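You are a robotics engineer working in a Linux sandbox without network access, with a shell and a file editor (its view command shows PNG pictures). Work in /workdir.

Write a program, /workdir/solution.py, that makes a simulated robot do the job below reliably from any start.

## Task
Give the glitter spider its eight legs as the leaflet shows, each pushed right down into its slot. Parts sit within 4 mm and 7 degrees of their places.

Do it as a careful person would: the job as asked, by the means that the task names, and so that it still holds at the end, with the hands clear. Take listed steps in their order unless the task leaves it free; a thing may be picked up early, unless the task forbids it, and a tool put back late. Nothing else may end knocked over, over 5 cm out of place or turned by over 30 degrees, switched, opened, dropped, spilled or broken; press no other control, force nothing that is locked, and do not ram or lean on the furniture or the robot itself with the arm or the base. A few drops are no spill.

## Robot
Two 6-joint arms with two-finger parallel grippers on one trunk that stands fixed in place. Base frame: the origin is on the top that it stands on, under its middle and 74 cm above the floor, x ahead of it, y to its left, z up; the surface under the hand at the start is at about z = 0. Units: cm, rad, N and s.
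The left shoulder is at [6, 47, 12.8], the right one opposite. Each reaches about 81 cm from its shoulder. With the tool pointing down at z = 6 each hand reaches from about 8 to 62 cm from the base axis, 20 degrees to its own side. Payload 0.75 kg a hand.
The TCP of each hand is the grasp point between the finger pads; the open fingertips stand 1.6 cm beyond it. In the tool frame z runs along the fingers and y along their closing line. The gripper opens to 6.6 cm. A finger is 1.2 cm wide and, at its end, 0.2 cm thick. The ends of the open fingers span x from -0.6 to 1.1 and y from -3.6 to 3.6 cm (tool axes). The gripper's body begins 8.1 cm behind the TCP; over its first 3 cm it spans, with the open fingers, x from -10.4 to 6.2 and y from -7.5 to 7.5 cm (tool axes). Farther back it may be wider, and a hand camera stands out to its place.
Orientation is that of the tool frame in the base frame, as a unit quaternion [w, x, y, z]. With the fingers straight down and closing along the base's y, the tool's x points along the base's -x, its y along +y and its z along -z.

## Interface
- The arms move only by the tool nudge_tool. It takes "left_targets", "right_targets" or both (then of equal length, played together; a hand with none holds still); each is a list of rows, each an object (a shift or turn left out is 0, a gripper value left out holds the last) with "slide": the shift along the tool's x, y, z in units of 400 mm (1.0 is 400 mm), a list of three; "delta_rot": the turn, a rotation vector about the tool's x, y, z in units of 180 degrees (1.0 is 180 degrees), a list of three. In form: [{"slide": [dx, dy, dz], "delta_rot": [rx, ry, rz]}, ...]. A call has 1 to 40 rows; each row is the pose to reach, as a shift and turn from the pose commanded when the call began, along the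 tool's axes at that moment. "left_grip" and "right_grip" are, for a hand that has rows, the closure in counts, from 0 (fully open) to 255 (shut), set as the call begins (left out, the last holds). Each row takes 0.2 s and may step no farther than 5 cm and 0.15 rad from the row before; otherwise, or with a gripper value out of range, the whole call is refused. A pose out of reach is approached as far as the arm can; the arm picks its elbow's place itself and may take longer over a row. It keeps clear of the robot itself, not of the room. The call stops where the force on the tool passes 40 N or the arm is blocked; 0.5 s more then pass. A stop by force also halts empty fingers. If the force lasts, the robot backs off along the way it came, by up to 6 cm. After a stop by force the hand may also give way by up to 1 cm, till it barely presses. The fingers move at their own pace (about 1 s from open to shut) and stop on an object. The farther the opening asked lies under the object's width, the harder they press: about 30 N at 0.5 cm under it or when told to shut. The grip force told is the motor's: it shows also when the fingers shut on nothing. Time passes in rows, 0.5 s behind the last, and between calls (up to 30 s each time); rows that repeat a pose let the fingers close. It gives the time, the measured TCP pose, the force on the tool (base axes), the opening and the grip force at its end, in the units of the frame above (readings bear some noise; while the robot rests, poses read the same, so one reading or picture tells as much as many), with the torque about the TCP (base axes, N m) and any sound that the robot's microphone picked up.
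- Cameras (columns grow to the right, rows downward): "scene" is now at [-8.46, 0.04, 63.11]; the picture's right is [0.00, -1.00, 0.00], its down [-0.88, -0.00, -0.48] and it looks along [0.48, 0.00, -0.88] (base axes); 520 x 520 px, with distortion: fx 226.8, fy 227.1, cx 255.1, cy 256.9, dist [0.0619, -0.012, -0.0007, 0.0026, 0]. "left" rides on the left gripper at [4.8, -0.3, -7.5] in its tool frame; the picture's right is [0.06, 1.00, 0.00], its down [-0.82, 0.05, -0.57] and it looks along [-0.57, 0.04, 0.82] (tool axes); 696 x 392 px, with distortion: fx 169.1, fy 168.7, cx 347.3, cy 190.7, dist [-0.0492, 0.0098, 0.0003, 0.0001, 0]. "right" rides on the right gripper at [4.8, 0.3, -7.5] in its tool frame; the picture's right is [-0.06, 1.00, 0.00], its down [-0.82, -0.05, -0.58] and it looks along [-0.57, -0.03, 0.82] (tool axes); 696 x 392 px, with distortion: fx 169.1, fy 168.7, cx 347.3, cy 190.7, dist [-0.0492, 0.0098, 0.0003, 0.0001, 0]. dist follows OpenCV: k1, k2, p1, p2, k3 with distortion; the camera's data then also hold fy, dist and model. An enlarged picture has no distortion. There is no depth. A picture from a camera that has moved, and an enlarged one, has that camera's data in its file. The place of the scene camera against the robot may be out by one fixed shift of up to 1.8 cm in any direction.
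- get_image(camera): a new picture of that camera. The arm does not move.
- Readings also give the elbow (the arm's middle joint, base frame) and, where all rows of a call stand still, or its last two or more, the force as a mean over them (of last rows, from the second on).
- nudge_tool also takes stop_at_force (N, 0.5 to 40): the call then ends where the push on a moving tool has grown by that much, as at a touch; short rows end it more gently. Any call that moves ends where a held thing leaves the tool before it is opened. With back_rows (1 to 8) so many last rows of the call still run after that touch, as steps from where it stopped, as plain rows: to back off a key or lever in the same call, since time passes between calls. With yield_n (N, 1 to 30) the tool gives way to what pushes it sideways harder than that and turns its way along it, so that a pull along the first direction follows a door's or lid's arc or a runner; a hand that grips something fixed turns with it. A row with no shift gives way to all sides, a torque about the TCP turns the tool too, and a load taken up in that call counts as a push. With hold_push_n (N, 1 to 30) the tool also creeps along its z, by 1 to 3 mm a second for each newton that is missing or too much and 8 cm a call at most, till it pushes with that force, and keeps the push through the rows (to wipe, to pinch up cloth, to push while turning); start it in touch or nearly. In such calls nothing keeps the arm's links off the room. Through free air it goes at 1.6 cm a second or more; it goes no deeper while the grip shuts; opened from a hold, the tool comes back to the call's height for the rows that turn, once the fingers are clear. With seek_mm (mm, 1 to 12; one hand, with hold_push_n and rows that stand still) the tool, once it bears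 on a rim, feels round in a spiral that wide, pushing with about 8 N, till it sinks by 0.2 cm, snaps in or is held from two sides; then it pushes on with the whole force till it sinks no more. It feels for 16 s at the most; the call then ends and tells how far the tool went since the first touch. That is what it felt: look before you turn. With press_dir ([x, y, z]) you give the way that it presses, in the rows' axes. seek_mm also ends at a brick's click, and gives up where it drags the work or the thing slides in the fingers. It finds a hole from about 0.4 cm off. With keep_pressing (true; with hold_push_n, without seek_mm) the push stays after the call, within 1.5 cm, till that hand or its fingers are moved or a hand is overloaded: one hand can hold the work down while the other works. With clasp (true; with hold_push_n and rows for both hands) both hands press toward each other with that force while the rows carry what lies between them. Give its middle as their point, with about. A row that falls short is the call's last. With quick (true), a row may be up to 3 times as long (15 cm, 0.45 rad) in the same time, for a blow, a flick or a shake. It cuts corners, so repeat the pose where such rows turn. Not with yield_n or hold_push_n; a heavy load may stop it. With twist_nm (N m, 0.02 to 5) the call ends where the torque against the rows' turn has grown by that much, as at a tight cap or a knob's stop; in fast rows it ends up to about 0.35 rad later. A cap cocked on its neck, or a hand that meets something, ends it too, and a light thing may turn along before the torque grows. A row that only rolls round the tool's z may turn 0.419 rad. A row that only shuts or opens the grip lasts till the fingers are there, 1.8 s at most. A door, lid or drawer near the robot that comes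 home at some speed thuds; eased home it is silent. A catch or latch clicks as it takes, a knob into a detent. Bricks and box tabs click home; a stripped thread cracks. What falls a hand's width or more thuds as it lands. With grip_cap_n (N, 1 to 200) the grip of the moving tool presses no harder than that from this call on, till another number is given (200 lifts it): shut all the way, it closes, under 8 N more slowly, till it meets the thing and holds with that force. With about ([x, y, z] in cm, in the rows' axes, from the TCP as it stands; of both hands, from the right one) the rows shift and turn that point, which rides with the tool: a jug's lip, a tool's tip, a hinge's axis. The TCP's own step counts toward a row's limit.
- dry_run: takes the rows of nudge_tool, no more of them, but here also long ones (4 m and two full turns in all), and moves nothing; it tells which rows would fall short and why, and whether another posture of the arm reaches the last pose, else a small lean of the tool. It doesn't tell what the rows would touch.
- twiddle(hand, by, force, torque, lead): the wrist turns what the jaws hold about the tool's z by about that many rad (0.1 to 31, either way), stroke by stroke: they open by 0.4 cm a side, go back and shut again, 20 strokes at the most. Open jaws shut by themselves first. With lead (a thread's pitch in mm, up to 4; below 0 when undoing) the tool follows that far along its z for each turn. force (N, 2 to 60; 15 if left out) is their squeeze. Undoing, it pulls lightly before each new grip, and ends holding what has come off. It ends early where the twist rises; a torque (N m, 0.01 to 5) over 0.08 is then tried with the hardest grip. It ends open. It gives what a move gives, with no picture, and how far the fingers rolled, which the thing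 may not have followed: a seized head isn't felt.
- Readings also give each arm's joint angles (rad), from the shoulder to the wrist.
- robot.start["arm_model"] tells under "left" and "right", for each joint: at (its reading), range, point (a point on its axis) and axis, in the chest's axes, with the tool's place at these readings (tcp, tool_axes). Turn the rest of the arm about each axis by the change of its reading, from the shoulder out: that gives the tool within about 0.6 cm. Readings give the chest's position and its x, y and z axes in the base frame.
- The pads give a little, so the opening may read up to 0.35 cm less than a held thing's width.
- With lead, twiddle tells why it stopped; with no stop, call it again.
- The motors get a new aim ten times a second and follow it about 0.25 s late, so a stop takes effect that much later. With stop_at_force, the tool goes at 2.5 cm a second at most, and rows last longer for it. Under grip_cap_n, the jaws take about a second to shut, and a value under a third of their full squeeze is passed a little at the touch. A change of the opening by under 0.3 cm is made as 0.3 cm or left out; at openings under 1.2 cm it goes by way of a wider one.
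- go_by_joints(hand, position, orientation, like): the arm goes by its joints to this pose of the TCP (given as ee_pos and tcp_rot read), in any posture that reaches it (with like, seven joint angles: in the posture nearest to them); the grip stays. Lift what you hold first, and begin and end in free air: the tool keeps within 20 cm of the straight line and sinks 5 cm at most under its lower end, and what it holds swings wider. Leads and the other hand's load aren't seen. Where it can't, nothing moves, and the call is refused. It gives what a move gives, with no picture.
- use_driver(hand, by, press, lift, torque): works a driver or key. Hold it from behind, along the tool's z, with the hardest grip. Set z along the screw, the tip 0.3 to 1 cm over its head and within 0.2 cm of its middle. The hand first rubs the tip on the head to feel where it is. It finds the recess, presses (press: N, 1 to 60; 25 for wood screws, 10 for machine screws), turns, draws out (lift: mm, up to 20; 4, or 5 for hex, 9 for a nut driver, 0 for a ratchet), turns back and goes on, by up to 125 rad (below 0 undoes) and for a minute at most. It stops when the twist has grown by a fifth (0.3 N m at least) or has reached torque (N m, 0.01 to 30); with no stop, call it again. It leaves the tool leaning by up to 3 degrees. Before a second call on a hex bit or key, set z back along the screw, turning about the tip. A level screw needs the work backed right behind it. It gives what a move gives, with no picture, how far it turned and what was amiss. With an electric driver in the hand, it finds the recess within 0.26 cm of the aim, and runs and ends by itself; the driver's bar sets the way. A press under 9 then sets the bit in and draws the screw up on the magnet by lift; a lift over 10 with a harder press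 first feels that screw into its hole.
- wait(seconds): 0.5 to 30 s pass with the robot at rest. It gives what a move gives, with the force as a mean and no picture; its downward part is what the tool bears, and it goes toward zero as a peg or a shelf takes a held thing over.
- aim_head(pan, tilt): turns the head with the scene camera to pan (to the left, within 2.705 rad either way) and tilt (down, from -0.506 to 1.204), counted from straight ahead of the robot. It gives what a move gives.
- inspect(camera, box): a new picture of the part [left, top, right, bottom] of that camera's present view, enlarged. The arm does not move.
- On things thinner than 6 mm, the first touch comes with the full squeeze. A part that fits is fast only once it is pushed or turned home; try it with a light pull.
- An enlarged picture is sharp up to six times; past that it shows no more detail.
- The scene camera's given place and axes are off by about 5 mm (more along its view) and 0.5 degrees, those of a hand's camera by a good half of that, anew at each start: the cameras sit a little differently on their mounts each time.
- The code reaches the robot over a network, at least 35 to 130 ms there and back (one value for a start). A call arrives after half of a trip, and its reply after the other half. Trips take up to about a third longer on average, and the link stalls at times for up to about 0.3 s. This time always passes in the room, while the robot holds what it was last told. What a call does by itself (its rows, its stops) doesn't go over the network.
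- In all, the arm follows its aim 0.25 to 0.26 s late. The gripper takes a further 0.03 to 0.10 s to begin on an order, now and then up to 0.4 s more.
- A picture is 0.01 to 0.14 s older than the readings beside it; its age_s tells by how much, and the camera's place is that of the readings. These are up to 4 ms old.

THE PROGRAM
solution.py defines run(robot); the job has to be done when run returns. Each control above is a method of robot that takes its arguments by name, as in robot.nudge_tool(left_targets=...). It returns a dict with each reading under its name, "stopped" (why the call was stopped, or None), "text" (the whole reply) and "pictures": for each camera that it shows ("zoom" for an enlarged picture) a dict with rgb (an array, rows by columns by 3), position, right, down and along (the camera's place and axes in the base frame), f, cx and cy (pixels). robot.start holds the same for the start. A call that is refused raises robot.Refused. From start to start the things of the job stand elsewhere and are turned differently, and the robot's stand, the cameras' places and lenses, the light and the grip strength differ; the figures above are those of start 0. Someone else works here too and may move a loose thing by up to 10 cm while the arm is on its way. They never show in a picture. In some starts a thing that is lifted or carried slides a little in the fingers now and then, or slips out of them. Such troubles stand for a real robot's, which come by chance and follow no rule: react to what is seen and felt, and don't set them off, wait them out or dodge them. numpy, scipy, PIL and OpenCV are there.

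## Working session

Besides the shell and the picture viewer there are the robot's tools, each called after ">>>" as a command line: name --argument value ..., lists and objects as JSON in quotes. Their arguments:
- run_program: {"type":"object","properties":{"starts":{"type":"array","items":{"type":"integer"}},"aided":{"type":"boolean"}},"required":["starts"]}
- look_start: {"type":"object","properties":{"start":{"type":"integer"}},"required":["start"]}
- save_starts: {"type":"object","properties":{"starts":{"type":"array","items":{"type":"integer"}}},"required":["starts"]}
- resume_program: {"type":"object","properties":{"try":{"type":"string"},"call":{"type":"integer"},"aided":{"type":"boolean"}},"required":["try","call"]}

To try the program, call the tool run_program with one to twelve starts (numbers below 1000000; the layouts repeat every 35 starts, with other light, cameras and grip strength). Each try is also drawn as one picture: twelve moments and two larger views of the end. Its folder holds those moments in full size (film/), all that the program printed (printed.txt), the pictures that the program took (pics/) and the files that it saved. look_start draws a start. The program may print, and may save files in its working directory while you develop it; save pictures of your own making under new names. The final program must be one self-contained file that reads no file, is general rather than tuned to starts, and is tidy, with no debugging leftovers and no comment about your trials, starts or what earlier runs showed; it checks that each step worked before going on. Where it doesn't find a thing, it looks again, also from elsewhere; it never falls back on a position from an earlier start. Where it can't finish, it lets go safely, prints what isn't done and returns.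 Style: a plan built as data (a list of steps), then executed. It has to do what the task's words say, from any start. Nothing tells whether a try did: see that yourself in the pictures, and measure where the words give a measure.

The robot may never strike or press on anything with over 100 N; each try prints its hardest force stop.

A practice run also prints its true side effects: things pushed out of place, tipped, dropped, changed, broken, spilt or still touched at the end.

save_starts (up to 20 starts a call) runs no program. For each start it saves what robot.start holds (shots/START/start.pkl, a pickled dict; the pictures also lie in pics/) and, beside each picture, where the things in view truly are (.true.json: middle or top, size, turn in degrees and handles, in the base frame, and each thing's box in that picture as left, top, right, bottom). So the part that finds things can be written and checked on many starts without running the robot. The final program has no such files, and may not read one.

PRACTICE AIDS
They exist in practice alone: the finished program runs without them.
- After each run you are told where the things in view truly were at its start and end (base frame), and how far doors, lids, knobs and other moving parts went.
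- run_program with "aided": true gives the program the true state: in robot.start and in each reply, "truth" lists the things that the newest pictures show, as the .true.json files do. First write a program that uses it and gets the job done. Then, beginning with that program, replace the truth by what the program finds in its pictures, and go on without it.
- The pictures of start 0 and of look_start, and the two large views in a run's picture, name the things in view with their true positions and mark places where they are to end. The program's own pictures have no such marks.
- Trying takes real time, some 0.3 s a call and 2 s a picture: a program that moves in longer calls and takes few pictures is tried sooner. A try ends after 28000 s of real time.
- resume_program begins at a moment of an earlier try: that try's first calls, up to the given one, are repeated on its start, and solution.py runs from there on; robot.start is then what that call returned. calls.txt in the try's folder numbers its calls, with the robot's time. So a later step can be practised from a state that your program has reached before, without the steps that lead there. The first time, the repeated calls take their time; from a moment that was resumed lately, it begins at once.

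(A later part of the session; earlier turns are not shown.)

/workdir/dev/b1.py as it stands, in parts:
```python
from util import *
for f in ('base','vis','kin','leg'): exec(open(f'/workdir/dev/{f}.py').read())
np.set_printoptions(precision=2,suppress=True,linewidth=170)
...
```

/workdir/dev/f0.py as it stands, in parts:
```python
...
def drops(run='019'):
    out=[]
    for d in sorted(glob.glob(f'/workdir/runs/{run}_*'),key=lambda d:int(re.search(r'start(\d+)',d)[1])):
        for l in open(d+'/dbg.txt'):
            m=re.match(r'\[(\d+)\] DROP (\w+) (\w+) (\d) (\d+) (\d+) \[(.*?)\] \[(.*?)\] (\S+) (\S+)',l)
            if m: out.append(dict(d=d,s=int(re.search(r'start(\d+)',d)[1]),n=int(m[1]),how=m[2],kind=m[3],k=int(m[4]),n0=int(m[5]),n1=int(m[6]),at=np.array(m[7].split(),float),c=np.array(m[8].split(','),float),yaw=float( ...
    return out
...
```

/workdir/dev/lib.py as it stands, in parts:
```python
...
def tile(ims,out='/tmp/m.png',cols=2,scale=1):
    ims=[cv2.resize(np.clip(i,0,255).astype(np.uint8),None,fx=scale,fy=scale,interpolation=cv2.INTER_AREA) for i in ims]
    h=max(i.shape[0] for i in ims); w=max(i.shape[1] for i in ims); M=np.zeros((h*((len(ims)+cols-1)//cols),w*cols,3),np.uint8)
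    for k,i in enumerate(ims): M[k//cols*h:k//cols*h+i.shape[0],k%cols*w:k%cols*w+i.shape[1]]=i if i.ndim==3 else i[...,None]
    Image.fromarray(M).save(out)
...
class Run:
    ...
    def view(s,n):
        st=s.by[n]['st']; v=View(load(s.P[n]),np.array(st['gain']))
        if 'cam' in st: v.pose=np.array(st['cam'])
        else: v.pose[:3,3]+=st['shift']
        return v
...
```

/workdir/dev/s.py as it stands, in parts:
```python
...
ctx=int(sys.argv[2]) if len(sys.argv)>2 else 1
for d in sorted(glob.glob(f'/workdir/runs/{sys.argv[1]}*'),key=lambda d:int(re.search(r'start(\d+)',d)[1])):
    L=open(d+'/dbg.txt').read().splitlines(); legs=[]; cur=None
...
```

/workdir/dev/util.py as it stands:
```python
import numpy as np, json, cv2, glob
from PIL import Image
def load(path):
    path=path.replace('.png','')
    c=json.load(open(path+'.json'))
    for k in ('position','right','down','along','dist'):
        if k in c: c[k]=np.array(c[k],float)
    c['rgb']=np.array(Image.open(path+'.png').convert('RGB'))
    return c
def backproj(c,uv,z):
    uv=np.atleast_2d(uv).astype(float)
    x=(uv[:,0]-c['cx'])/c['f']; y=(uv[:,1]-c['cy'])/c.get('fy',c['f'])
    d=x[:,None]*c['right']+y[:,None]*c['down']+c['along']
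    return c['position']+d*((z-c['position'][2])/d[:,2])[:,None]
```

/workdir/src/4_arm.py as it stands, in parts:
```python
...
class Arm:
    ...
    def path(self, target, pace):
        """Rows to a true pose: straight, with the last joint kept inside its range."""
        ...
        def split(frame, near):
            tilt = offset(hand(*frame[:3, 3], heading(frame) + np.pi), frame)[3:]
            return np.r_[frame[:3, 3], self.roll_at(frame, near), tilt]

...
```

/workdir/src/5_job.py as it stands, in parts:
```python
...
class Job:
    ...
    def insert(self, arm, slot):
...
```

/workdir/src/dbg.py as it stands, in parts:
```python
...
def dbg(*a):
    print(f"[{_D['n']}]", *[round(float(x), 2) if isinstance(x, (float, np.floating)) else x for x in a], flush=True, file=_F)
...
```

>>> run_program --starts '[0,1,2,5,6,7]' --aided true

```text
start 0: the program ran to its end; ended at 685 s after 473 calls; force stops 0; side effects: none; picture: runs/020_start0/film.png
truly, at the start (base frame, cm): spider body middle [22.3, -2.4, 3.4], turned -117.0 degrees; long spider leg middle [20.2, -28.4, 7.0], turned -79.0 degrees; short spider leg middle [25.8, -26.0, 5.9], turned -79.0 degrees; long spider leg middle [31.9, -26.0, 7.0], turned -79.0 degrees; short spider leg middle [37.6, -23.7, 5.9], turned -79.0 degrees; short spider leg middle [20.9, 29.9, 5.9], turned 91.0 degrees; short spider leg middle [26.9, 30.0, 5.9], turned 91.0 degrees; long spider leg middle [32.9, 31.3, 7.0], turned 91.0 degrees; long spider leg middle [38.9, 31.3, 7.0], turned 91.0 degrees; spider parts board middle [29.8, 31.1, 2.1], turned -89.0 degrees; spider fittings board middle [28.9, -26.6, 2.1], turned -79.0 degrees; spider leaflet middle [56.5, -3.6, 13.3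], turned -93.0 degrees
truly, at the end (base frame, cm): spider body middle [21.6, -2.2, 3.4], turned 179.0 degrees; long spider leg middle [19.8, -28.7, 7.0], turned -78.0 degrees; short spider leg middle [9.0, -16.6, 0.4], turned 75.0 degrees; long spider leg middle [26.8, -6.5, 5.8], turned -51.0 degrees; short spider leg middle [14.8, -2.0, 4.7], turned -164.0 degrees; short spider leg middle [20.6, 30.1, 5.9], turned 91.0 degrees; short spider leg middle [26.6, 30.1, 5.9], turned 91.0 degrees; long spider leg middle [32.6, 31.4, 7.0], turned 91.0 degrees; long spider leg middle [16.1, -6.4, 5.8], turned -131.0 degrees; spider fittings board middle [28.5, -26.9, 2.1], turned -78.0 degrees; spider parts board middle [29.5, 31.2, 2.1], turned -89.0 degrees

start 1: the program ran to its end; ended at 925 s after 707 calls; force stops 6, the hardest at 53 N; side effects: none; picture: runs/020_start1/film.png
truly, at the start (base frame, cm): spider body middle [38.9, 3.3, 3.4], turned -159.0 degrees; long spider leg middle [24.9, -21.7, 7.0], turned -111.0 degrees; short spider leg middle [31.0, -22.6, 5.9], turned -111.0 degrees; long spider leg middle [36.2, -25.9, 7.0], turned -111.0 degrees; short spider leg middle [42.2, -26.9, 5.9], turned -111.0 degrees; short spider leg middle [23.4, 29.9, 5.9], turned 95.0 degrees; short spider leg middle [29.4, 30.4, 5.9], turned 95.0 degrees; long spider leg middle [35.2, 32.1, 7.0], turned 95.0 degrees; long spider leg middle [41.2, 32.6, 7.0], turned 95.0 degrees; spider parts board middle [32.2, 31.7, 2.1], turned -85.0 degrees; spider fittings board middle [33.3, -24.7, 2.1], turned -111.0 degrees; spider leaflet middle [60.1, 4.9, 13.3], turned -88.0 degrees
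truly, at the end (base frame, cm): spider body middle [23.1, 0.3, 3.4], turned -153.0 degrees; long spider leg middle [25.9, -35.0, 1.1], turned 118.0 degrees; short spider leg middle [30.9, -22.7, 5.9], turned -110.0 degrees; long spider leg middle [36.1, -25.9, 7.0], turned -110.0 degrees; short spider leg middle [42.2, -26.9, 5.9], turned -110.0 degrees; short spider leg middle [22.9, 30.2, 5.9], turned 95.0 degrees; short spider leg middle [28.8, 30.7, 5.9], turned 94.0 degrees; long spider leg middle [20.2, -5.9, 5.8], turned -103.0 degrees; long spider leg middle [40.7, 32.8, 7.0], turned 94.0 degrees; spider parts board middle [31.7, 32.0, 2.1], turned -86.0 degrees; spider fittings board middle [33.3, -24.8, 2.1], turned -110.0 degrees
Setback: the right arm was stopped: stopped in row 6 (right hand): the force on.
Setback: the right arm was stopped: stopped in row 2 (right hand): the force on.
Setback: the right arm was stopped: stopped in row 2 (right hand): the force on.
Setback: the right arm was stopped: stopped in row 2 (right hand): the force on.
Setback: the right arm was stopped: stopped in row 6 (right hand): the force on.
Setback: the right arm was stopped: stopped in row 2 (right hand): the force on.
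Setback: the right arm was stopped: stopped in row 2 (right hand): the force on.
Setback: the right arm was stopped: stopped in row 2 (right hand): the force on.
Setback: the right arm was stopped: stopped in row 6 (right hand): the force on.
Setback: the right arm was stopped: stopped in row 6 (right hand): the force on.

start 2: the program ran to its end; ended at 956 s after 674 calls; force stops 2, the hardest at 44 N; side effects: none; picture: runs/020_start2/film.png
truly, at the start (base frame, cm): spider body middle [30.9, -1.7, 3.4], turned -7.0 degrees; long spider leg middle [23.9, -27.3, 7.0], turned -103.0 degrees; short spider leg middle [30.0, -27.5, 5.9], turned -103.0 degrees; long spider leg middle [35.6, -30.0, 7.0], turned -103.0 degrees; short spider leg middle [41.7, -30.2, 5.9], turned -103.0 degrees; short spider leg middle [24.7, 25.2, 5.9], turned 92.0 degrees; short spider leg middle [30.7, 25.3, 5.9], turned 92.0 degrees; long spider leg middle [36.6, 26.8, 7.0], turned 92.0 degrees; long spider leg middle [42.6, 26.9, 7.0], turned 92.0 degrees; spider fittings board middle [32.6, -29.3, 2.1], turned -103.0 degrees; spider parts board middle [33.6, 26.5, 2.1], turned -88.0 degrees; spider leaflet middle [60.7, -4.4, 13.3], turned -86.0 degrees
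truly, at the end (base frame, cm): spider body middle [22.8, 0.5, 3.4], turned 2.0 degrees; long spider leg middle [17.5, 7.5, 6.7], turned 129.0 degrees; short spider leg middle [29.8, -27.7, 5.9], turned -102.0 degrees; long spider leg middle [35.4, -30.2, 7.0], turned -102.0 degrees; short spider leg middle [41.5, -30.3, 5.9], turned -102.0 degrees; short spider leg middle [24.2, 27.1, 5.9], turned 89.0 degrees; short spider leg middle [29.6, 0.6, 4.7], turned 19.0 degrees; long spider leg middle [27.9, 5.0, 5.8], turned 53.0 degrees; long spider leg middle [17.2, 4.5, 5.8], turned 132.0 degrees; spider fittings board middle [32.5, -29.5, 2.1], turned -102.0 degrees; spider parts board middle [33.1, 28.0, 2.1], turned -91.0 degrees
Setback: the left arm was stopped: stopped in row 2 (left hand): the force on t.
Setback: the left hand does not see the fallen leg where it was.
Setback: the left arm was stopped: stopped in row 2 (left hand): the force on t.

start 5: the program ran to its end; ended at 286 s after 207 calls; force stops 0; side effects: none; picture: runs/020_start5/film.png
truly, at the start (base frame, cm): spider body middle [32.1, -7.5, 3.4], turned 76.0 degrees; long spider leg middle [26.4, -35.8, 7.0], turned -74.0 degrees; short spider leg middle [31.9, -33.0, 5.9], turned -74.0 degrees; long spider leg middle [38.0, -32.6, 7.0], turned -74.0 degrees; short spider leg middle [43.4, -29.8, 5.9], turned -74.0 degrees; short spider leg middle [24.1, 23.1, 5.9], turned 99.0 degrees; short spider leg middle [30.0, 24.1, 5.9], turned 99.0 degrees; long spider leg middle [35.7, 26.2, 7.0], turned 99.0 degrees; long spider leg middle [41.6, 27.2, 7.0], turned 99.0 degrees; spider fittings board middle [35.0, -33.3, 2.1], turned -74.0 degrees; spider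 parts board middle [32.7, 25.6, 2.1], turned -81.0 degrees; spider leaflet middle [62.1, -4.3, 13.3], turned -88.0 degrees
truly, at the end (base frame, cm): spider body middle [20.4, -1.6, 3.4], turned 66.0 degrees; long spider leg middle [26.2, -36.0, 7.0], turned -74.0 degrees; short spider leg middle [31.6, -33.2, 5.9], turned -74.0 degrees; long spider leg middle [14.2, 19.9, 5.1], turned -45.0 degrees; short spider leg middle [43.1, -29.9, 5.9], turned -74.0 degrees; short spider leg middle [24.1, 23.1, 5.9], turned 99.0 degrees; short spider leg middle [30.0, 24.1, 5.9], turned 99.0 degrees; long spider leg middle [35.7, 26.2, 7.0], turned 99.0 degrees; long spider leg middle [41.6, 27.2, 7.0], turned 99.0 degrees; spider fittings board middle [34.7, -33.5, 2.1], turned -74.0 degrees; spider parts board middle [32.7, 25.6, 2.1], turned -81.0 degrees
Setback: the left hand does not see the fallen leg where it was.
Setback: the left hand does not see the fallen leg where it was.
Setback: the left hand does not see the fallen leg where it was.
Setback: the left hand does not see the fallen leg where it was.
Setback: the left hand does not see the fallen leg where it was.
Setback: the left hand does not see the fallen leg where it was.
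Setback: the left hand does not see the fallen leg where it was.
Setback: the left hand does not see the fallen leg where it was.
Setback: the left hand does not see the fallen leg where it was.
Setback: the left hand does not see the fallen leg where it was.

start 6: the program ran to its end; ended at 691 s after 477 calls; force stops 0; side effects: none; picture: runs/020_start6/film.png
truly, at the start (base frame, cm): spider body middle [21.9, 2.9, 3.4], turned 103.0 degrees; long spider leg middle [21.0, -26.0, 7.0], turned -82.0 degrees; short spider leg middle [26.8, -24.0, 5.9], turned -82.0 degrees; long spider leg middle [32.9, -24.3, 7.0], turned -82.0 degrees; short spider leg middle [38.7, -22.2, 5.9], turned -82.0 degrees; short spider leg middle [21.0, 27.3, 5.9], turned 92.0 degrees; short spider leg middle [27.0, 27.5, 5.9], turned 92.0 degrees; long spider leg middle [33.0, 28.9, 7.0], turned 92.0 degrees; long spider leg middle [39.0, 29.1, 7.0], turned 92.0 degrees; spider parts board middle [29.9, 28.6, 2.1], turned -88.0 degrees; spider fittings board middle [29.9, -24.7, 2.1], turned -82.0 degrees; spider leaflet middle [55.7, 3.5, 13.3], turned -91.0 degrees
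truly, at the end (base frame, cm): spider body middle [21.3, 3.2, 3.4], turned 32.0 degrees; long spider leg middle [20.9, -26.4, 7.0], turned -81.0 degrees; short spider leg middle [26.6, -24.3, 5.9], turned -81.0 degrees; long spider leg middle [14.6, 4.0, 5.8], turned 162.0 degrees; short spider leg middle [38.5, -22.4, 5.9], turned -81.0 degrees; short spider leg middle [20.7, 27.9, 5.9], turned 91.0 degrees; short spider leg middle [27.1, 6.8, 4.7], turned 49.0 degrees; long spider leg middle [23.6, 9.7, 5.8], turned 82.0 degrees; long spider leg middle [38.6, 29.4, 7.0], turned 91.0 degrees; spider parts board middle [29.6, 29.1, 2.1], turned -89.0 degrees; spider fittings board middle [29.7, -25.0, 2.1], turned -81.0 degrees
Setback: the left hand does not see the body where it was.

start 7: the program ran to its end; ended at 1169 s after 877 calls; force stops 0; side effects: spider leg6 is still touched; picture: runs/020_start7/film.png
truly, at the start (base frame, cm): spider body middle [40.7, -10.7, 3.4], turned 179.0 degrees; long spider leg middle [26.2, -35.4, 7.0], turned -99.0 degrees; short spider leg middle [32.3, -35.1, 5.9], turned -99.0 degrees; long spider leg middle [38.1, -37.2, 7.0], turned -99.0 degrees; short spider leg middle [44.2, -36.9, 5.9], turned -99.0 degrees; short spider leg middle [25.6, 23.1, 5.9], turned 62.0 degrees; short spider leg middle [30.9, 20.3, 5.9], turned 62.0 degrees; long spider leg middle [36.8, 18.5, 7.0], turned 62.0 degrees; long spider leg middle [42.1, 15.7, 7.0], turned 62.0 degrees; spider parts board middle [34.0, 19.8, 2.1], turned -118.0 degrees; spider fittings board middle [35.0, -36.6, 2.1], turned -99.0 degrees; spider leaflet middle [62.4, -10.7, 13.3], turned -90.0 degrees
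truly, at the end (base frame, cm): spider body middle [20.4, -2.2, 3.4], turned 151.0 degrees; long spider leg middle [13.7, -3.4, 5.8], turned -158.0 degrees; short spider leg middle [31.9, -35.4, 5.9], turned -98.0 degrees; long spider leg middle [39.8, -21.3, 0.4], turned 72.0 degrees; short spider leg middle [43.8, -37.0, 5.9], turned -98.0 degrees; short spider leg middle [25.0, 39.4, 23.1], turned 59.0 degrees; short spider leg middle [30.5, 20.6, 5.9], turned 61.0 degrees; long spider leg middle [23.1, -8.4, 5.8], turned -78.0 degrees; long spider leg middle [41.6, 15.9, 7.0], turned 61.0 degrees; spider fittings board middle [34.7, -36.9, 2.1], turned -98.0 degrees; spider parts board middle [33.5, 20.1, 2.1], turned -119.0 degrees
Setback: the right hand does not see the body where it was.
Setback: the left arm was stopped: stopped in row 5 (left hand): the force on t.
Setback: the left arm was stopped: stopped in row 5 (left hand): the force on t.
Setback: the left arm was stopped: stopped in row 6 (left hand): the force on t.
Setback: the left arm was stopped: stopped in row 6 (left hand): the force on t.
Setback: the left arm was stopped: stopped in row 6 (left hand): the force on t.
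Setback: the left arm was stopped: stopped in row 6 (left hand): the force on t.
Setback: the left arm was stopped: stopped in row 5 (left hand): the force on t.
Setback: the left arm was stopped: stopped in row 5 (left hand): the force on t.
Setback: the left arm was stopped: stopped in row 6 (left hand): the force on t.
Setback: the left arm was stopped: stopped in row 6 (left hand): the force on t.
```

```bash
cd /workdir && cat > dev/r.py <<'E'
import sys,glob,re
# recovery log: r.py RUN [from to] 
for d in sorted(glob.glob(f'/workdir/runs/{sys.argv[1]}*'),key=lambda d:int(re.search(r'start(\d+)',d)[1])):
    print(d.split('/')[-1]); a,b=map(int,sys.argv[2:4]) if len(sys.argv)>3 else (0,9999)
    for l in open(d+'/dbg.txt'):
        m=re.match(r'\[(\d+)\]',l)
        if m and a<=int(m[1])<=b and re.search(r'DROP|spots|located|holds|pick|stray|width|margin|SETBACK|FAILED|DONE|in\?|stance'+('|sight load|survey' if len(sys.argv)>4 else ''),l):
            print(re.sub(r'\[ ','[',re.sub(r'\s+',' ',l.replace('np.float64','')))[:170])
E
python3 dev/r.py 020_start0 0 330 x
```

```text
020_start0
[8] survey [20.9 -1.2 152.7] true [20.4 -1.4] 153 shift [0. 0. -1.7] s(26,-22,-79) l(20,-23,-79) l(31,-21,-79) s(21,26,90) s(28,26,91) l(33,26,91) l(39,26,91) s(38,-20,-7
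[41] survey [22.6 1.4 118.3] true [21.6 1.2] 118 shift [0.5 -0. -1.7] s(26,-22,-79) l(20,-23,-78) l(32,-21,-79) s(22,26,90) s(28,26,91) l(40,26,91) l(34,26,91) s(38,-20,-
[58] survey [22.7 1.2 118.3] true [21.6 1.2] 118 shift [0.6 -0.3 -1.7] s(26,-22,-79) s(28,26,91) s(22,26,90) l(20,-23,-79) l(32,-21,-79) l(40,26,91) l(34,26,91) s(38,-20,
[75] survey [22.4 1.2 118.3] true [21.6 1.2] 118 shift [0.3 -0.2 -1.7] s(26,-22,-79) l(20,-23,-79) l(32,-21,-79) s(22,26,90) s(28,26,91) l(40,26,91) l(34,26,91) s(38,-20,
[84] sight load 96 0.8 [-0.1 -0. 0.4 0. 0. -0.2] swing -0.18 hand 0.4 true 0 
[91] DROP spider long [21.3 -2.9 20.1] 
[100] survey [22.4 1.2 118.3] true [21.6 1.2] 118 shift [0.3 -0.2 -1.7] s(26,-22,-79) l(32,-21,-79) l(20,-23,-79) s(28,26,91) s(21,26,91) l(33,26,91) s(38,-20,-79) t=176 
[108] survey [22.2 1.2 118.3] true [21.6 1.2] 118 shift [0.3 -0.2 -1.7] l(31,-21,-79) s(27,26,91) l(20,-23,-79) s(21,26,91) l(33,26,90) s(26,-22,-79) s(38,-20,-79) t=188 
[117] spots [15.8 -14.2 40. 26.8] [21.8 5.5] 
[125] located 726 0.71 at [16.2 -15.6 3.8] err [0.5 0.2 0. ] tilt 130/130 
[126] holds [((2.0), (3.0), 0.1), ((2.0), (2.9), 0.1)] 
[126] pick right 0.8 0.1 [[-0. -0.2 -1. ] 
[130] sight stray 144 0.79 [1. 0.1 0.8 -0.1 -6.7 -0. ] at [16.1 -16.3 3.6] err [0.4 -0.5 -0.2] tilt 124/130 
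[132] sight stray 308 0.82 [-2.5 -0.2 -1. -0.1 1.4 -0. ] at [16.2 -15.6 3.9] err [0.5 0.2 0.1] tilt 130/130 
[134] sight stray 267 0.77 [0.6 -0.1 0.5 0.1 -1.4 -0.1] at [16.2 -15.6 3.9] err [0.5 0.2 0.1] tilt 130/130 
[137] at stray [-0. -0.2 -0.4 -0.3 0. -0.1] [0. 0.1 0.7] 
[138] width 0.69 0.8 
[147] survey [22.4 1.2 118.3] true [21.6 1.2] 118 shift [0.3 -0.2 -1.7] s(26,-22,-79) l(32,-21,-79) l(20,-23,-79) s(21,26,91) s(28,26,91) l(33,26,91) s(38,-20,-79) t=242 
[148] sight stray 99 0.66 [1.3 -0.5 -0.1 0. -2.1 -0. ] at [27. -34.1 23.1] err [0.6 0.3 0.2] tilt 139/138 
[148] margin -1.19 
[148] margin 1.78 
[151] sight stray 101 0.67 [-0.1 -0. -0. -0.1 -0.1 -0.1] at [24.7 -0.1 23.2] err [0.6 0.2 0.1] tilt 134/134 
[154] sight stray 179 0.7 [6.9 -0.2 -1.5 1.1 0. -0.9] at [25.3 0.3 23.3] err [1.2 0.5 0.2] tilt 133/134 
[156] sight stray 237 0.46 [0.7 -0.6 0. 3.9 0.5 0.1] at [25.3 0.4 23.4] err [1.2 0.6 0.3] tilt 130/134 
[158] sight stray 364 0.74 [-0.1 0.2 0. -0.1 -0. -0.2] at [25.2 0.2 23.3] err [1.1 0.4 0.1] tilt 134/134 
[162] at stray [0.7 -0.5 0.1 0. 0.3 -0.1] [-1.4 2.4 -1.4] 
[163] width 1.01 1.05 
[173] survey [22.4 1.2 118.3] true [21.6 1.2] 118 shift [0.3 -0.2 -1.7] l(32,-21,-79) s(26,-22,-79) l(20,-23,-79) s(21,26,91) s(28,26,91) l(33,26,91) s(38,-20,-79) t=285 
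[174] sight stray 186 0.83 [0.2 -0.8 0.6 -0.2 0.3 0. ] at [19.8 33.9 26. ] err [1.1 0. 0.5] tilt 91/91 
[174] margin 1.77 
[177] sight stray 184 0.83 [0. 0.1 -0.1 -0. -0. -0.1] at [24.2 -0.2 23.9] err [0.8 0.3 0.1] tilt 48/48 
[180] sight stray 140 0.95 [2.6 -2.1 1. -0.2 -2. 0.5] at [24. -0.4 24.2] err [0.6 0.1 0.4] tilt 48/48 
[182] sight stray 254 0.86 [0.1 -0. 0.6 0.1 -1.2 -0. ] at [24. -0.3 24.1] err [0.6 0.2 0.3] tilt 48/48 
[184] sight stray 187 0.62 [0.1 -0.1 0. 0.1 0.5 0.2] at [23.9 -0.2 24. ] err [0.5 0.2 0.3] tilt 48/48 
[190] at stray [-0.2 -1. 0.1 0.1 0.3 0.2] [-3.1 -2.9 -1.2] 
[191] width 0.69 0.8 
[192] sight load 103 0.86 [1.1 -0. 0.3 -0.1 -0.3 -0.3] swing -0.57 hand 15.6 true 48 
[202] survey [22.4 1.2 118.3] true [21.6 1.2] 118 shift [0.3 -0.2 -1.7] s(26,-22,-79) l(32,-21,-79) s(21,26,91) l(20,-23,-79) s(28,26,91) l(33,26,91) s(38,-20,-79) t=351 
[229] survey [22.4 0. 88.9] true [21.6 -0.1] 89 shift [0.3 -0.2 -1.7] l(32,-21,-79) s(26,-22,-79) l(20,-23,-79) s(28,26,91) s(21,26,91) l(33,26,91) s(38,-20,-79) t=404 
[230] sight load 103 0.69 [-0.3 -0.1 0.2 0.2 -0.3 0.8] swing -0.84 hand -0.5 true 2 
[233] sight load 129 0.85 [0.2 0.1 0.8 -0.2 4. -0.1] swing 3.19 hand 0.6 true 4 
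[238] sight load 132 0.87 [-0. -0.1 -0.2 0.2 0.5 0.2] swing 3.68 hand -3.2 true 1 
[239] sight load 79 0.9 [-0.1 0.1 0. 0.2 -0.2 0.1] swing 3.47 hand -3.2 true 1 
[254] sight load 104 0.87 [0.1 -0. -0.1 -0.3 0.2 -0. ] swing 3.63 hand -3.3 true 0 
[254] in? [-0.7 -0.1 1.2 0.1 0.8 -0.1] 
[266] survey [22.4 0. 88.9] true [21.6 -0.1] 89 shift [0.3 -0.2 -1.7] s(26,-22,-79) l(32,-21,-79) l(20,-23,-79) s(21,26,91) s(28,26,91) l(33,26,91) s(38,-20,-79) t=459 
[279] sight load 96 0.8 [0.2 1.2 0.6 0.8 0. -0.3] swing 0.17 hand -0.1 true 1 
[283] DROP lift long [32. -21.4 16.2] 
[292] survey [22.4 0. 88.9] true [21.6 -0.1] 89 shift [0.3 -0.2 -1.7] s(26,-22,-79) l(20,-23,-79) s(21,26,91) s(28,26,91) s(38,-20,-79) l(33,26,91) t=494 
[300] survey [22.3 -0. 88.9] true [21.6 -0.1] 89 shift [0.3 -0.2 -1.7] s(26,-22,-78) s(27,26,91) l(20,-23,-79) s(21,26,91) l(33,26,90) s(38,-20,-79) t=507 
[309] spots [36.5 -24.2 15.5 5.2 40. 27.2] [30.7 7.7 4.5] 
[317] located 708 0.72 at [33.6 -24.5 4.1] err [0.6 0.3 0.2] tilt 83/83 
[318] holds [((1.0), (0.4), (0.0)), ((1.0), (0.7), (0.0))] 
[318] pick right 0.93 0.0 [[-0.1 0.3 -1. ] 
[322] sight stray 148 0.59 [0.1 -0.4 0.3 1. 0.1 -0.6] at [33.7 -24.5 4.3] err [0.7 0.3 0.4] tilt 82/83 
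[324] sight stray 214 0.41 [-0.3 -0.3 -0.2 0.7 0. 0.4] at [33.7 -24.5 4.3] err [0.7 0.3 0.4] tilt 82/83 
[326] sight stray 271 0.49 [-0.7 0.2 1.3 -0.5 -0. 0.3] at [33.7 -24.6 4.2] err [0.7 0.2 0.3] tilt 83/83 
```

```bash
cd /workdir && python3 dev/r.py 020_start1 | grep -v "sight stray" | sed -n 1,34p | cut -c1-200; grep -m3 TEXT runs/020_start1/dbg.txt; python3 dev/r.py 020_start5 | sed -n 1,10p
```

```text
020_start1
[97] DROP lift long [35.5 27. 11.2] 
[123] spots [40.8 27.8 40. -21.5] [26.7 2.4] 
[131] located 374 0.5 at [35.2 31.6 7.1] err [0.1 -0.6 0.1] tilt 0/0 
[132] holds [((0.0), (1.8), 0), ((2.0), (1.7), 0.1)] 
[132] pick left 0.8 0 [[-0. 0. -1. ] 
[142] at stray [-0.4 0.7 -0.9 -0.2 0.3 -0.1] [0.8 -0.2 1.4] 
[143] width 0.68 0.8 
[179] in? [-1.9 0.6 2.1 0.6 2.5 1. ] 
[207] DROP lift long [27.2 -17.7 21.3] 
[233] spots [23.8 -36.2] [28.4] 
[241] located 627 0.61 at [26. -36. 1.4] err [0.1 -1. 0.3] tilt 98/93 
[242] holds [((1.0), (0.7), (0.0)), ((1.0), (0.8), (0.0))] 
[242] pick right 1.05 0.0 [[0. 0.2 -1. ] 
[256] SETBACK the right arm was stopped: stopped in row 6 (right hand): the force on the tool changed by as much as was asked; the commanded pose now lies on the row's li
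[280] spots [23.8 -36.2 40. -21.5] [28.5 3. ] 
[288] located 538 0.52 at [25.9 -36.1 1.7] err [0. -1.1 0.6] tilt 97/93 
[289] holds [((1.0), (1.0), (0.0)), ((1.0), (1.0), (0.0))] 
[289] pick right 1.05 0.0 [[0. 0.3 -1. ] 
[305] SETBACK the right arm was stopped: stopped in row 2 (right hand): the force on the tool passed its limit at 46 N (the readings are from after the stop); the command
[329] spots [23.8 -36.2 40.2 -21.5] [28.6 2.7] 
[337] located 583 0.56 at [26. -36. 1.6] err [0.1 -1. 0.5] tilt 98/93 
[338] holds [((1.0), (0.9), (0.0)), ((1.0), (0.9), (0.0))] 
[338] pick right 1.05 0.0 [[0. 0.3 -1. ] 
[356] SETBACK the right arm was stopped: stopped in row 2 (right hand): the force on the tool passed its limit at 46 N (the readings are from after the stop); the command
[380] spots [24. -36.2] [28.7] 
[388] located 619 0.6 at [25.9 -36. 1.4] err [0. -1. 0.3] tilt 96/93 
[389] holds [((1.0), (0.7), (0.0)), ((1.0), (0.8), (0.0))] 
[389] pick right 0.93 0.0 [[-0. 0.2 -1. ] 
[409] SETBACK the right arm was stopped: stopped in row 2 (right hand): the force on the tool passed its limit at 42 N (the readings are from after the stop); the command
[433] spots [23.8 -36.2] [28.6] 
[441] located 617 0.6 at [26. -36. 1.4] err [0.1 -1. 0.3] tilt 97/93 
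[442] holds [((1.0), (0.7), (0.0)), ((1.0), (0.8), (0.0))] 
[442] pick right 0.93 0.0 [[0. 0.2 -1. ] 
[18] TEXT left hand out of reach, approached as far as the arm can: row 3 (row 3: the arm is stretched; short by 0.6 cm and 0.0 rad)
[252] TEXT stopped in row 6 (right hand): the force on the tool changed by as much as was asked; the commanded pose now lies on the row's line, as far along as the tool got
[301] TEXT stopped in row 2 (right hand): the force on the tool passed its limit at 46 N (the readings are from after the stop); the commanded pose is now the measured one
020_start5
[95] DROP spider long [20.9 1.5 21.6] 
[121] spots [7.8 28.5 47. 23. 26.5 -33.2] [23.5 4.8 3.5] 
[129] located 549 0.56 at [6.7 28.5 5.3] err [0.2 0.9 0.5] tilt 139/140 
[130] holds [((1.0), (1.2), 0.1), ((1.0), (0.9), 0.1)] 
[130] pick left 0.8 0.1 [[-0.3 0.6 -0.8] 
[134] sight stray 108 0.94 [-1.3 0.8 2.7 -0. -0. -0.1] at [6.6 28.4 5. ] err [0.1 0.8 0.2] tilt 139/140 
[136] sight stray 189 0.96 [0.3 0.5 -0.1 0.2 0.9 -0.2] at [6.6 28.4 5.1] err [0.1 0.8 0.3] tilt 139/140 
[138] sight stray 160 0.9 [-0.1 -0.9 0.8 -0. 0.2 0.4] at [6.7 28.3 4.9] err [0.2 0.7 0.1] tilt 140/140 
[141] at stray [0.2 0.4 -1.2 0.1 -0.1 -0. ] [0. -0.5 1.8] 
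```

```bash
cd /workdir && python3 dev/r.py 020_start2 | grep -B7 SETBACK | cut -c1-150; grep  TEXT runs/020_start2/dbg.txt;  python3 dev/r.py 020_start7 | grep -B4 -m3 SETBACK | cut -c1-150; grep -m2 TEXT runs/020_start7/dbg.txt; grep -B2 SETB runs/020_start6/dbg.txt
```

```text
[121] spots [35.8 28.8 41. -22. ] [16.5 2.9] 
[129] located 480 0.49 at [36.3 29.7 3. ] err [-0.4 -0. 0.2] tilt 102/102 
[130] holds [((1.0), (0.4), (0.0)), ((1.0), (0.4), (0.0))] 
[130] pick left 1.05 0.0 [[0.2 -0.3 -0.9] 
[134] sight stray 158 0.63 [0.3 -1. -2.3 -0.2 -0.1 0.7] at [36.5 29.7 3. ] err [-0.2 -0. 0.2] tilt 102/102 
[136] sight stray 149 0.3 [-1.9 2.7 1.4 4.7 -0.3 7.4] at [36.5 29.4 2.4] err [-0.2 -0.3 -0.4] tilt 98/102 
[138] sight stray 206 0.41 [-0.6 -0. 0.4 0.7 0.3 1.4] at [36.6 29.8 2.9] err [-0.1 0.1 0.1] tilt 102/102 
[149] SETBACK the left arm was stopped: stopped in row 2 (left hand): the force on the tool passed its limit at 44 N (the readings are from after the 
[173] spots [35.2 26.2 42. -22.5] [21.5 2.2] 
[181] located 610 0.6 at [36.4 29.6 2.9] err [-0.3 -0.1 0.1] tilt 102/102 
[182] holds [((1.0), (0.4), (0.0)), ((1.0), (0.3), (0.0))] 
[182] pick left 1.05 0.0 [[0.2 -0.3 -0.9] 
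[186] sight stray 152 0.61 [0. -2. -1.5 -0.6 0.1 0.7] at [36.5 29.7 3. ] err [-0.2 -0. 0.2] tilt 102/102 
[188] sight stray 112 0.22 [-1.4 1.9 0.9 2.9 -0.3 4.1] at [36.5 29.5 2.6] err [-0.2 -0.2 -0.2] tilt 99/102 
[192] SETBACK the left hand does not see the fallen leg where it was 
--
[506] spots [23.5 14.8 46.5 -24.2] [20.4 4.9] 
[514] located 483 0.58 at [26.2 14.5 0.6] err [-0.4 -0. 0.2] tilt 93/90 
[515] holds [((1.0), (-0.4), (0.0)), ((1.0), (-0.3), (0.6))] 
[515] pick left 1.26 0.0 [[0.1 0. -1. ] 
[519] sight stray 129 0.64 [0.9 1.5 -0.2 6. -0.9 -0.7] at [26.2 14.6 0.7] err [-0.4 0.1 0.3] tilt 87/90 
[521] sight stray 175 0.42 [-0.1 -1.1 0.7 -0.2 0.5 0.2] at [26.3 14.5 0.8] err [-0.3 0. 0.4] tilt 88/90 
[523] sight stray 256 0.6 [-0. -0.3 -0.1 0.1 -0.2 0.2] at [26.4 14.5 0.5] err [-0.2 0. 0.1] tilt 89/90 
[535] SETBACK the left arm was stopped: stopped in row 2 (left hand): the force on the tool passed its limit at 42 N (the readings are from after the 
[145] TEXT stopped in row 2 (left hand): the force on the tool passed its limit at 44 N (the readings are from after the stop); the commanded pose is now the measured one
[480] TEXT heard: thud
[531] TEXT stopped in row 2 (left hand): the force on the tool passed its limit at 42 N (the readings are from after the stop); the commanded pose is now the measured one
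020_start7
[25] SETBACK the right hand does not see the body where it was 
--
[435] pick left 1.52 0.0 [[0. -0.1 -1. ] 
[439] sight stray 154 0.71 [1.4 -1.5 -1.1 3.4 -0.6 -1.5] at [18.4 25.8 0.6] err [0.1 0.2 0.2] tilt 90/90 
[441] sight stray 207 0.47 [-0.6 0.8 -0.2 1.6 -0.1 -0.4] at [18.5 25.7 0.5] err [0.2 0.1 0.1] tilt 91/90 
[443] sight stray 199 0.46 [-0.4 -0.1 -0.1 -0.1 -0.1 0.3] at [18.6 25.7 0.5] err [0.3 0.1 0.1] tilt 90/90 
[449] SETBACK the left arm was stopped: stopped in row 5 (left hand): the force on the tool changed by as much as was asked; the commanded pose now li
--
[482] pick left 1.52 0.0 [[0. -0.1 -1. ] 
[486] sight stray 145 0.67 [1. -1.4 -1.5 3. -0.5 -2.8] at [18.4 25.8 0.6] err [0.1 0.2 0.2] tilt 90/90 
[488] sight stray 178 0.42 [-0.6 0.4 -0.3 1.6 -0.2 -0.2] at [18.5 25.8 0.5] err [0.2 0.2 0.1] tilt 92/90 
[490] sight stray 207 0.48 [-0.4 0.2 -0.1 0. -0.1 0. ] at [18.6 25.7 0.5] err [0.3 0.1 0.1] tilt 90/90 
[496] SETBACK the left arm was stopped: stopped in row 5 (left hand): the force on the tool changed by as much as was asked; the commanded pose now li
[18] TEXT right hand out of reach, approached as far as the arm can: row 3 (row 3: the arm is stretched; short by 0.6 cm and 0.0 rad)
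[26] TEXT right hand out of reach, approached as far as the arm can: row 3 (row 3: the arm is stretched; short by 0.8 cm and 0.0 rad)
[23] scene body 0.99 328 0.98
[27] sight body 2 11 0.04 [ 0.2  5.9  2.   0.3 -0.1 13.9]
[27] SETBACK the left hand does not see the body where it was
```

```bash
cd /workdir && cat > dev/t.py <<'E'
import sys; sys.path.insert(0,'/workdir/dev')
from lib import *
R=Run(sys.argv[1]); side=sys.argv[2]
for n in range(int(sys.argv[3]),int(sys.argv[4])+1):
    l=R.by[n]; r=l['r']
    if side+'_ee_pos' in r and l['name']!='inspect': print(n,np.round(r[side+'_ee_pos'],2),np.round(r[side+'_wrist_force']),r[side+'_width'],l['args'].get(side+'_grip',''),np.round(np.array(l['args'].get(side+'_targets',{}).get('slide',[0,0,0]))*40,1),(r['stopped'] or '')[:20])
E
python3 dev/t.py 020_start1 right 249 252; python3 dev/t.py 020_start1 right 296 301;  python3 dev/t.py 020_start7 left 442 445; python3 dev/t.py 020_start2 left 139 145; python3 dev/t.py 020_start2 left 524 531; python3 dev/r.py 020_start5 141 160
cat > dev/v.py <<'E'
import sys; sys.path.insert(0,'/workdir/dev')
from lib import *
ims=[]
for a in sys.argv[3:]:
    r,ns=a.split(':'); R=Run(r)
    for n in map(int,ns.split(',')):
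        im=np.clip(R.view(n).rgb,0,255).astype(np.uint8).copy(); cv2.putText(im,f"{r[4:]} {n}",(5,25),0,.7,(255,255,0),2); ims.append(im)
tile(ims,cols=int(sys.argv[1]),scale=float(sys.argv[2]))
E
python3 dev/v.py 3 .7 020_start1:241,250 020_start7:443 020_start2:138,523 020_start5:138
```

```text
249 [ 24.59 -31.53   4.72] [1. 1. 2.] 2.28  [ 0.3 -0.1  4.6] 
251 [ 24.68 -31.49   3.96] [ 0. -0.  2.] 2.28  [-0.  -0.1  0.7] 
252 [ 24.73 -31.29   2.79] [-1. -1.  4.] 2.28  [ 0.  -0.   1.8] stopped in row 6 (ri
296 [ 24.64 -31.62   4.81] [1. 0. 0.] 2.28  [ 0.5 -0.4  4.3] 
298 [ 24.25 -31.48   3.66] [-2. -2.  0.] 2.28  [-0.3  0.1  0.9] 
299 [ 24.7  -31.16   3.93] [-2. -0. -0.] 2.28  [-0.6 -0.1 -0.3] 
300 [ 25.45 -30.87   3.02] [-4. -5. 17.] 2.28  [ 0.  -0.2  1.7] 
301 [ 25.46 -30.86   3.02] [-2. -1.  6.] 2.28  [0.7 0.2 0.8] stopped in row 2 (ri
442 [15.1  26.74  3.99] [-0.  0.  1.] 2.31  [-0.2 -0.1  4.4] 
444 [14.94 26.85  3.12] [ 1. -1.  2.] 2.31  [ 0.1 -0.1  0.9] 
445 [14.91 26.87  2.28] [ 0. -0.  2.] 2.29  [-0.  -0.1  1.8] stopped in row 5 (le
139 [38.37 34.88  4.17] [3. 0. 0.] 2.29  [ 0.5  0.  -0.5] 
140 [37.95 34.61  4.31] [ 3. -0. -2.] 2.29  [-0.5  0.3 -0.1] 
141 [38.39 34.03  3.3 ] [0. 0. 4.] 2.29  [-0.   0.1  1.8] 
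142 [38.44 33.99  3.26] [-7.  5. 19.] 2.29  [-0.2 -0.2  0.6] 
143 [38.46 33.99  3.24] [-9.  5. 27.] 2.26  [-0.3 -0.3  0.5] 
144 [38.47 33.99  3.22] [-11.   7.  35.] 2.22  [-0.3 -0.3  0.5] 
145 [38.51 33.94  3.28] [-2.  1.  5.] 2.29  [-0.3 -0.3  0.5] stopped in row 2 (le
524 [24.77 16.25  2.85] [ 1. -1.  1.] 2.29  [-0.   0.2  1.3] 
525 [24.91 16.44  2.81] [ 1. -3. -0.] 2.29  [-0.3  0.  -0.2] 
526 [24.89 16.54  2.86] [-0. -2. -1.] 2.29  [-0.1 -0.1 -0.3] 
527 [24.98 16.59  2.93] [ 1. -2. -2.] 2.29  [-0.  -0.2 -0.2] 
528 [25.3  16.01  2.37] [-0.  0. 13.] 2.37  [ 0.1 -0.1  1.6] 
529 [25.31 15.99  2.36] [-2.  3. 27.] 2.41  [0.1 0.6 1.1] 
530 [25.3  16.    2.35] [-1.  2. 35.] 2.33  [0.1 0.6 1. ] 
531 [25.3  15.99  2.4 ] [-1.  1.  7.] 2.33  [0.1 0.6 1. ] stopped in row 2 (le
020_start5
[141] at stray [0.2 0.4 -1.2 0.1 -0.1 -0. ] [0. -0.5 1.8] 
[142] width 0.7 0.8 
[152] sight stray 23 0.96 [0.1 -0.1 0. 0. 0.4 -0.2] at [20. 38.1 27.2] err [-0.1 0.9 -0.1] tilt 99/99 
[152] SETBACK the left hand does not see the fallen leg where it was 
[157] sight stray 24 1.0 [0.1 -0.1 0. 0.1 0.4 -0.2] at [20. 38.1 27.2] err [-0.1 0.9 -0.1] tilt 99/99 
[157] SETBACK the left hand does not see the fallen leg where it was 
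```

View /tmp/m.png

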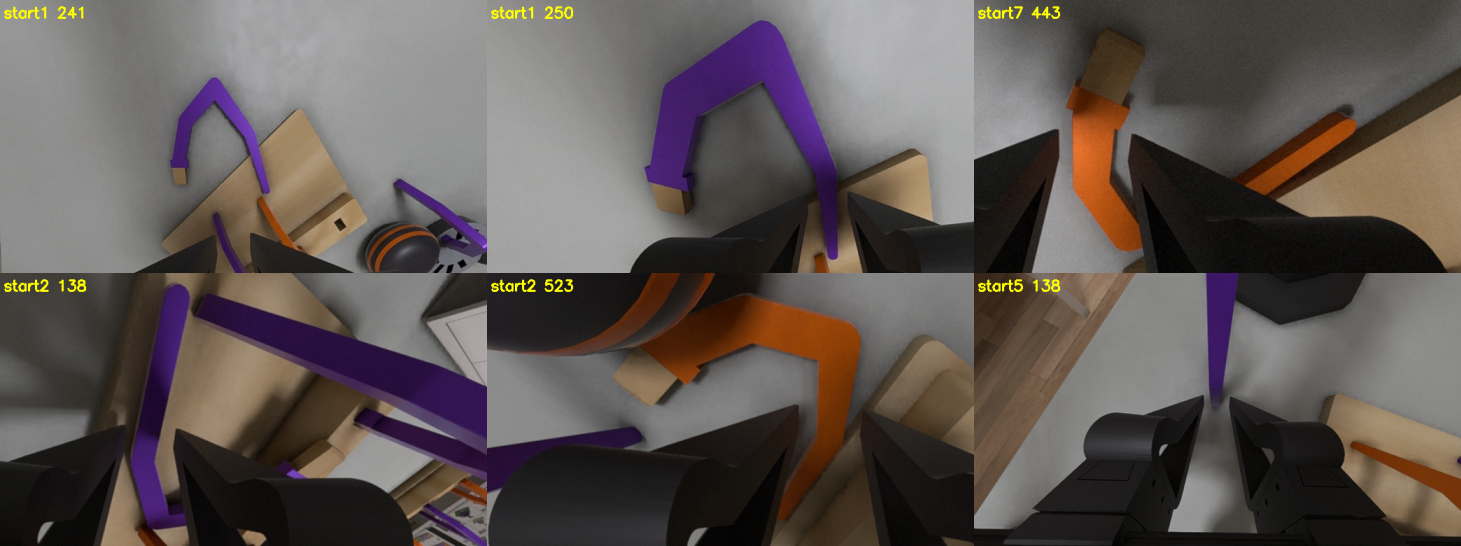

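```bash
cd /workdir && python3 dev/r.py 020_start0 380 480 | cut -c1-150;  python3 dev/r.py 020_start2 300 480 | grep -v "sight stray"| cut -c1-150; python3 dev/r.py 020_start7 100 430 | grep -v "sight stray"| cut -c1-120; tail -5 runs/020_start7/dbg.txt | cut -c1-150; sed -n 1,12p runs/020_start7/dbg.txt | cut -c1-120;  python3 dev/r.py 020_start1 244 250 | cut -c1-150
```

```text
020_start0
[392] in? [-0.8 -0.4 1.1 -0.6 1.4 -0.1] 
[420] DROP transit short [21.5 -11.8 24.8] 
[465] in? [-0.2 0.2 0.5 0.2 0.7 -0.1] 
[473] DONE 
020_start2
[320] in? [-1. 0.7 1.4 0.6 2. 0.3] 
[348] DROP spider long [19.2 5.1 13.4] 
[444] in? [-0.1 0.5 3.5 -0.6 -2.7 2. ] 
[479] DROP transit short [28.3 11.4 25.5] 
020_start7
[111] DROP transit long [28.9 8.2 24.9] 
[158] in? [-0.5 -0. 0.9 -0.1 1.1 -0.2] 
[186] DROP spider long [23.2 -5.5 21.4] 
[212] spots [46. -15.5 13.2 2.2] [31.4 6.3] 
[220] located 729 0.7 at [45.9 -14.9 0.4] err [0.5 -0.3 -0. ] tilt 90/90 
[221] holds [((1.0), (0.1), (0.0)), ((1.0), (0.1), (0.0))] 
[221] pick right 1.05 0.0 [[0. -0. -1. ] 
[234] at stray [-1.3 0.8 -0.7 -0.1 -0.1 0.2] [-2.6 -2.9 3.7] 
[235] width 1.0 1.05 
[253] margin 1.78 
[268] at stray [-1.2 0.1 -0.1 -0. 0. 0.7] [-2.3 3.4 -0.6] 
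[269] width 0.69 0.8 
[361] in? [-1.5 -0.3 1.4 -0.2 1.6 0. ] 
[397] DROP lift short [24.4 21.3 15.5] 
[426] spots [17. 23.2 13.5 -10. 33.8 -32. ] [21.6 3.8 1.5] 
[866] sight stray 202 0.45 [-0.7  2.9 -0.3  1.6 -0.2 -1.7] at [18.4 26.1  0.7] err [0.1 0.2 0.3] tilt 92/90
[868] sight stray 197 0.46 [-0.5  0.2 -0.1  0.4 -0.1 -0. ] at [18.5 26.1  0.5] err [0.2 0.2 0.1] tilt 91/90
[870] TEXT stopped in row 6 (left hand): the force on the tool changed by as much as was asked; the commanded pose now lies on the row's line, as far 
[874] SETBACK the left arm was stopped: stopped in row 6 (left hand): the force on the tool changed by as much as was asked; the commanded pose now li
[874] FAILED
[0] == get_to_know left
[10] scene body 1.0 335 1.0
[10] survey [41.8 -9.2 89.1] true [40.7 -8.6] 89 shift [ 0.   0.  -1.5] l(28,-31,-98) l(40,-33,-98) s(30,16,62) s(24,19,
[10] ease -10.13
[10] slide right 4.5 [41.8 -9.2 89.1] [22.5 -1.5 66.6]
[12] sight body 4 330 0.98 [ 4.2 11.1 -0.6  0.8  0.3  1.8]
[13] sight body 0.3 330 0.98 [0.  0.  0.3 0.1 0.1 0. ]
[15] sight body 1.5 327 0.97 [-1.7 -1.8 -0.  -0.2 -0.4  0. ]
[17] sight body 1.5 333 0.99 [ 0.8  0.2 -0.   0.6 -0.5 -0. ]
[17] calibrated right 0.49 [-0.2 -0.1  0.  -0.6 -0.7  1.4] [ 0.1 -0.1  0. ] [2.6 5.  0.  0.  0.  0.1]
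[18] TEXT right hand out of reach, approached as far as the arm can: row 3 (row 3: the arm is stretched; short by 0.6 cm
[21] scene body 1.0 336 1.0
020_start1
[246] sight stray 237 0.96 [1.9 5.5 -0.5 6.3 0.6 4.7] at [26. -35.6 0.8] err [0.1 -0.6 -0.3] tilt 91/93 
[248] sight stray 422 0.84 [-0.4 0.6 0.3 -1.8 -0.2 -0.2] at [26. -35.6 0.7] err [0.1 -0.6 -0.4] tilt 94/93 
[250] sight stray 274 0.54 [-0.9 1. 0.6 -2.1 -0.4 -0.6] at [26. -35.6 0.6] err [0.1 -0.6 -0.5] tilt 94/93 
```

```bash
cd /workdir && sed -n 13,22p runs/020_start7/dbg.txt | cut -c1-140; grep "^\[429\]\|^\[43[0-9]\] survey" runs/020_start0/dbg.txt | cut -c1-200; grep "^\[35[0-9]\] survey" runs/020_start2/dbg.txt | cut -c1-200; grep "^\[12[0-9]\] survey" runs/020_start7/dbg.txt | cut -c1-200
```

```text
[25] sight body 2 16 0.05 [-3.1 -5.4  0.5  0.   0.   9.1]
[25] SETBACK the right hand does not see the body where it was
[26] TEXT right hand out of reach, approached as far as the arm can: row 3 (row 3: the arm is stretched; short by 0.8 cm and 0.0 rad)
[32] scene body 1.0 335 1.0
[32] survey [37.2 -7.6 75.3] true [36.8 -7.2] 75 shift [-0.5  0.3 -1.5] l(27,-31,-98) l(39,-32,-98) s(29,16,62) s(24,19,62) l(35,14,62) s(46
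[32] ease -7.18
[32] slide right 4.5 [37.2 -7.6 75.3] [22.5 -2.  60.3]
[36] sight body 2 311 0.98 [ 0.9 -0.8  0.9 -0.  -0.4 -0. ]
[38] sight body 1 225 0.99 [ 0.  -0.1  0.2 -0.1 -0.6  0.2]
[58] scene body 0.98 335 1.0
[357] survey [ 21.1   1.5 -97.5] true [21.8  1.1] -97 shift [-0.8  1.5 -1.3] s(30,-23,-102) l(42,22,86) l(36,-25,-102) s(24,22,91) s(30,22,94) s(42,-26,-102) t=596
```

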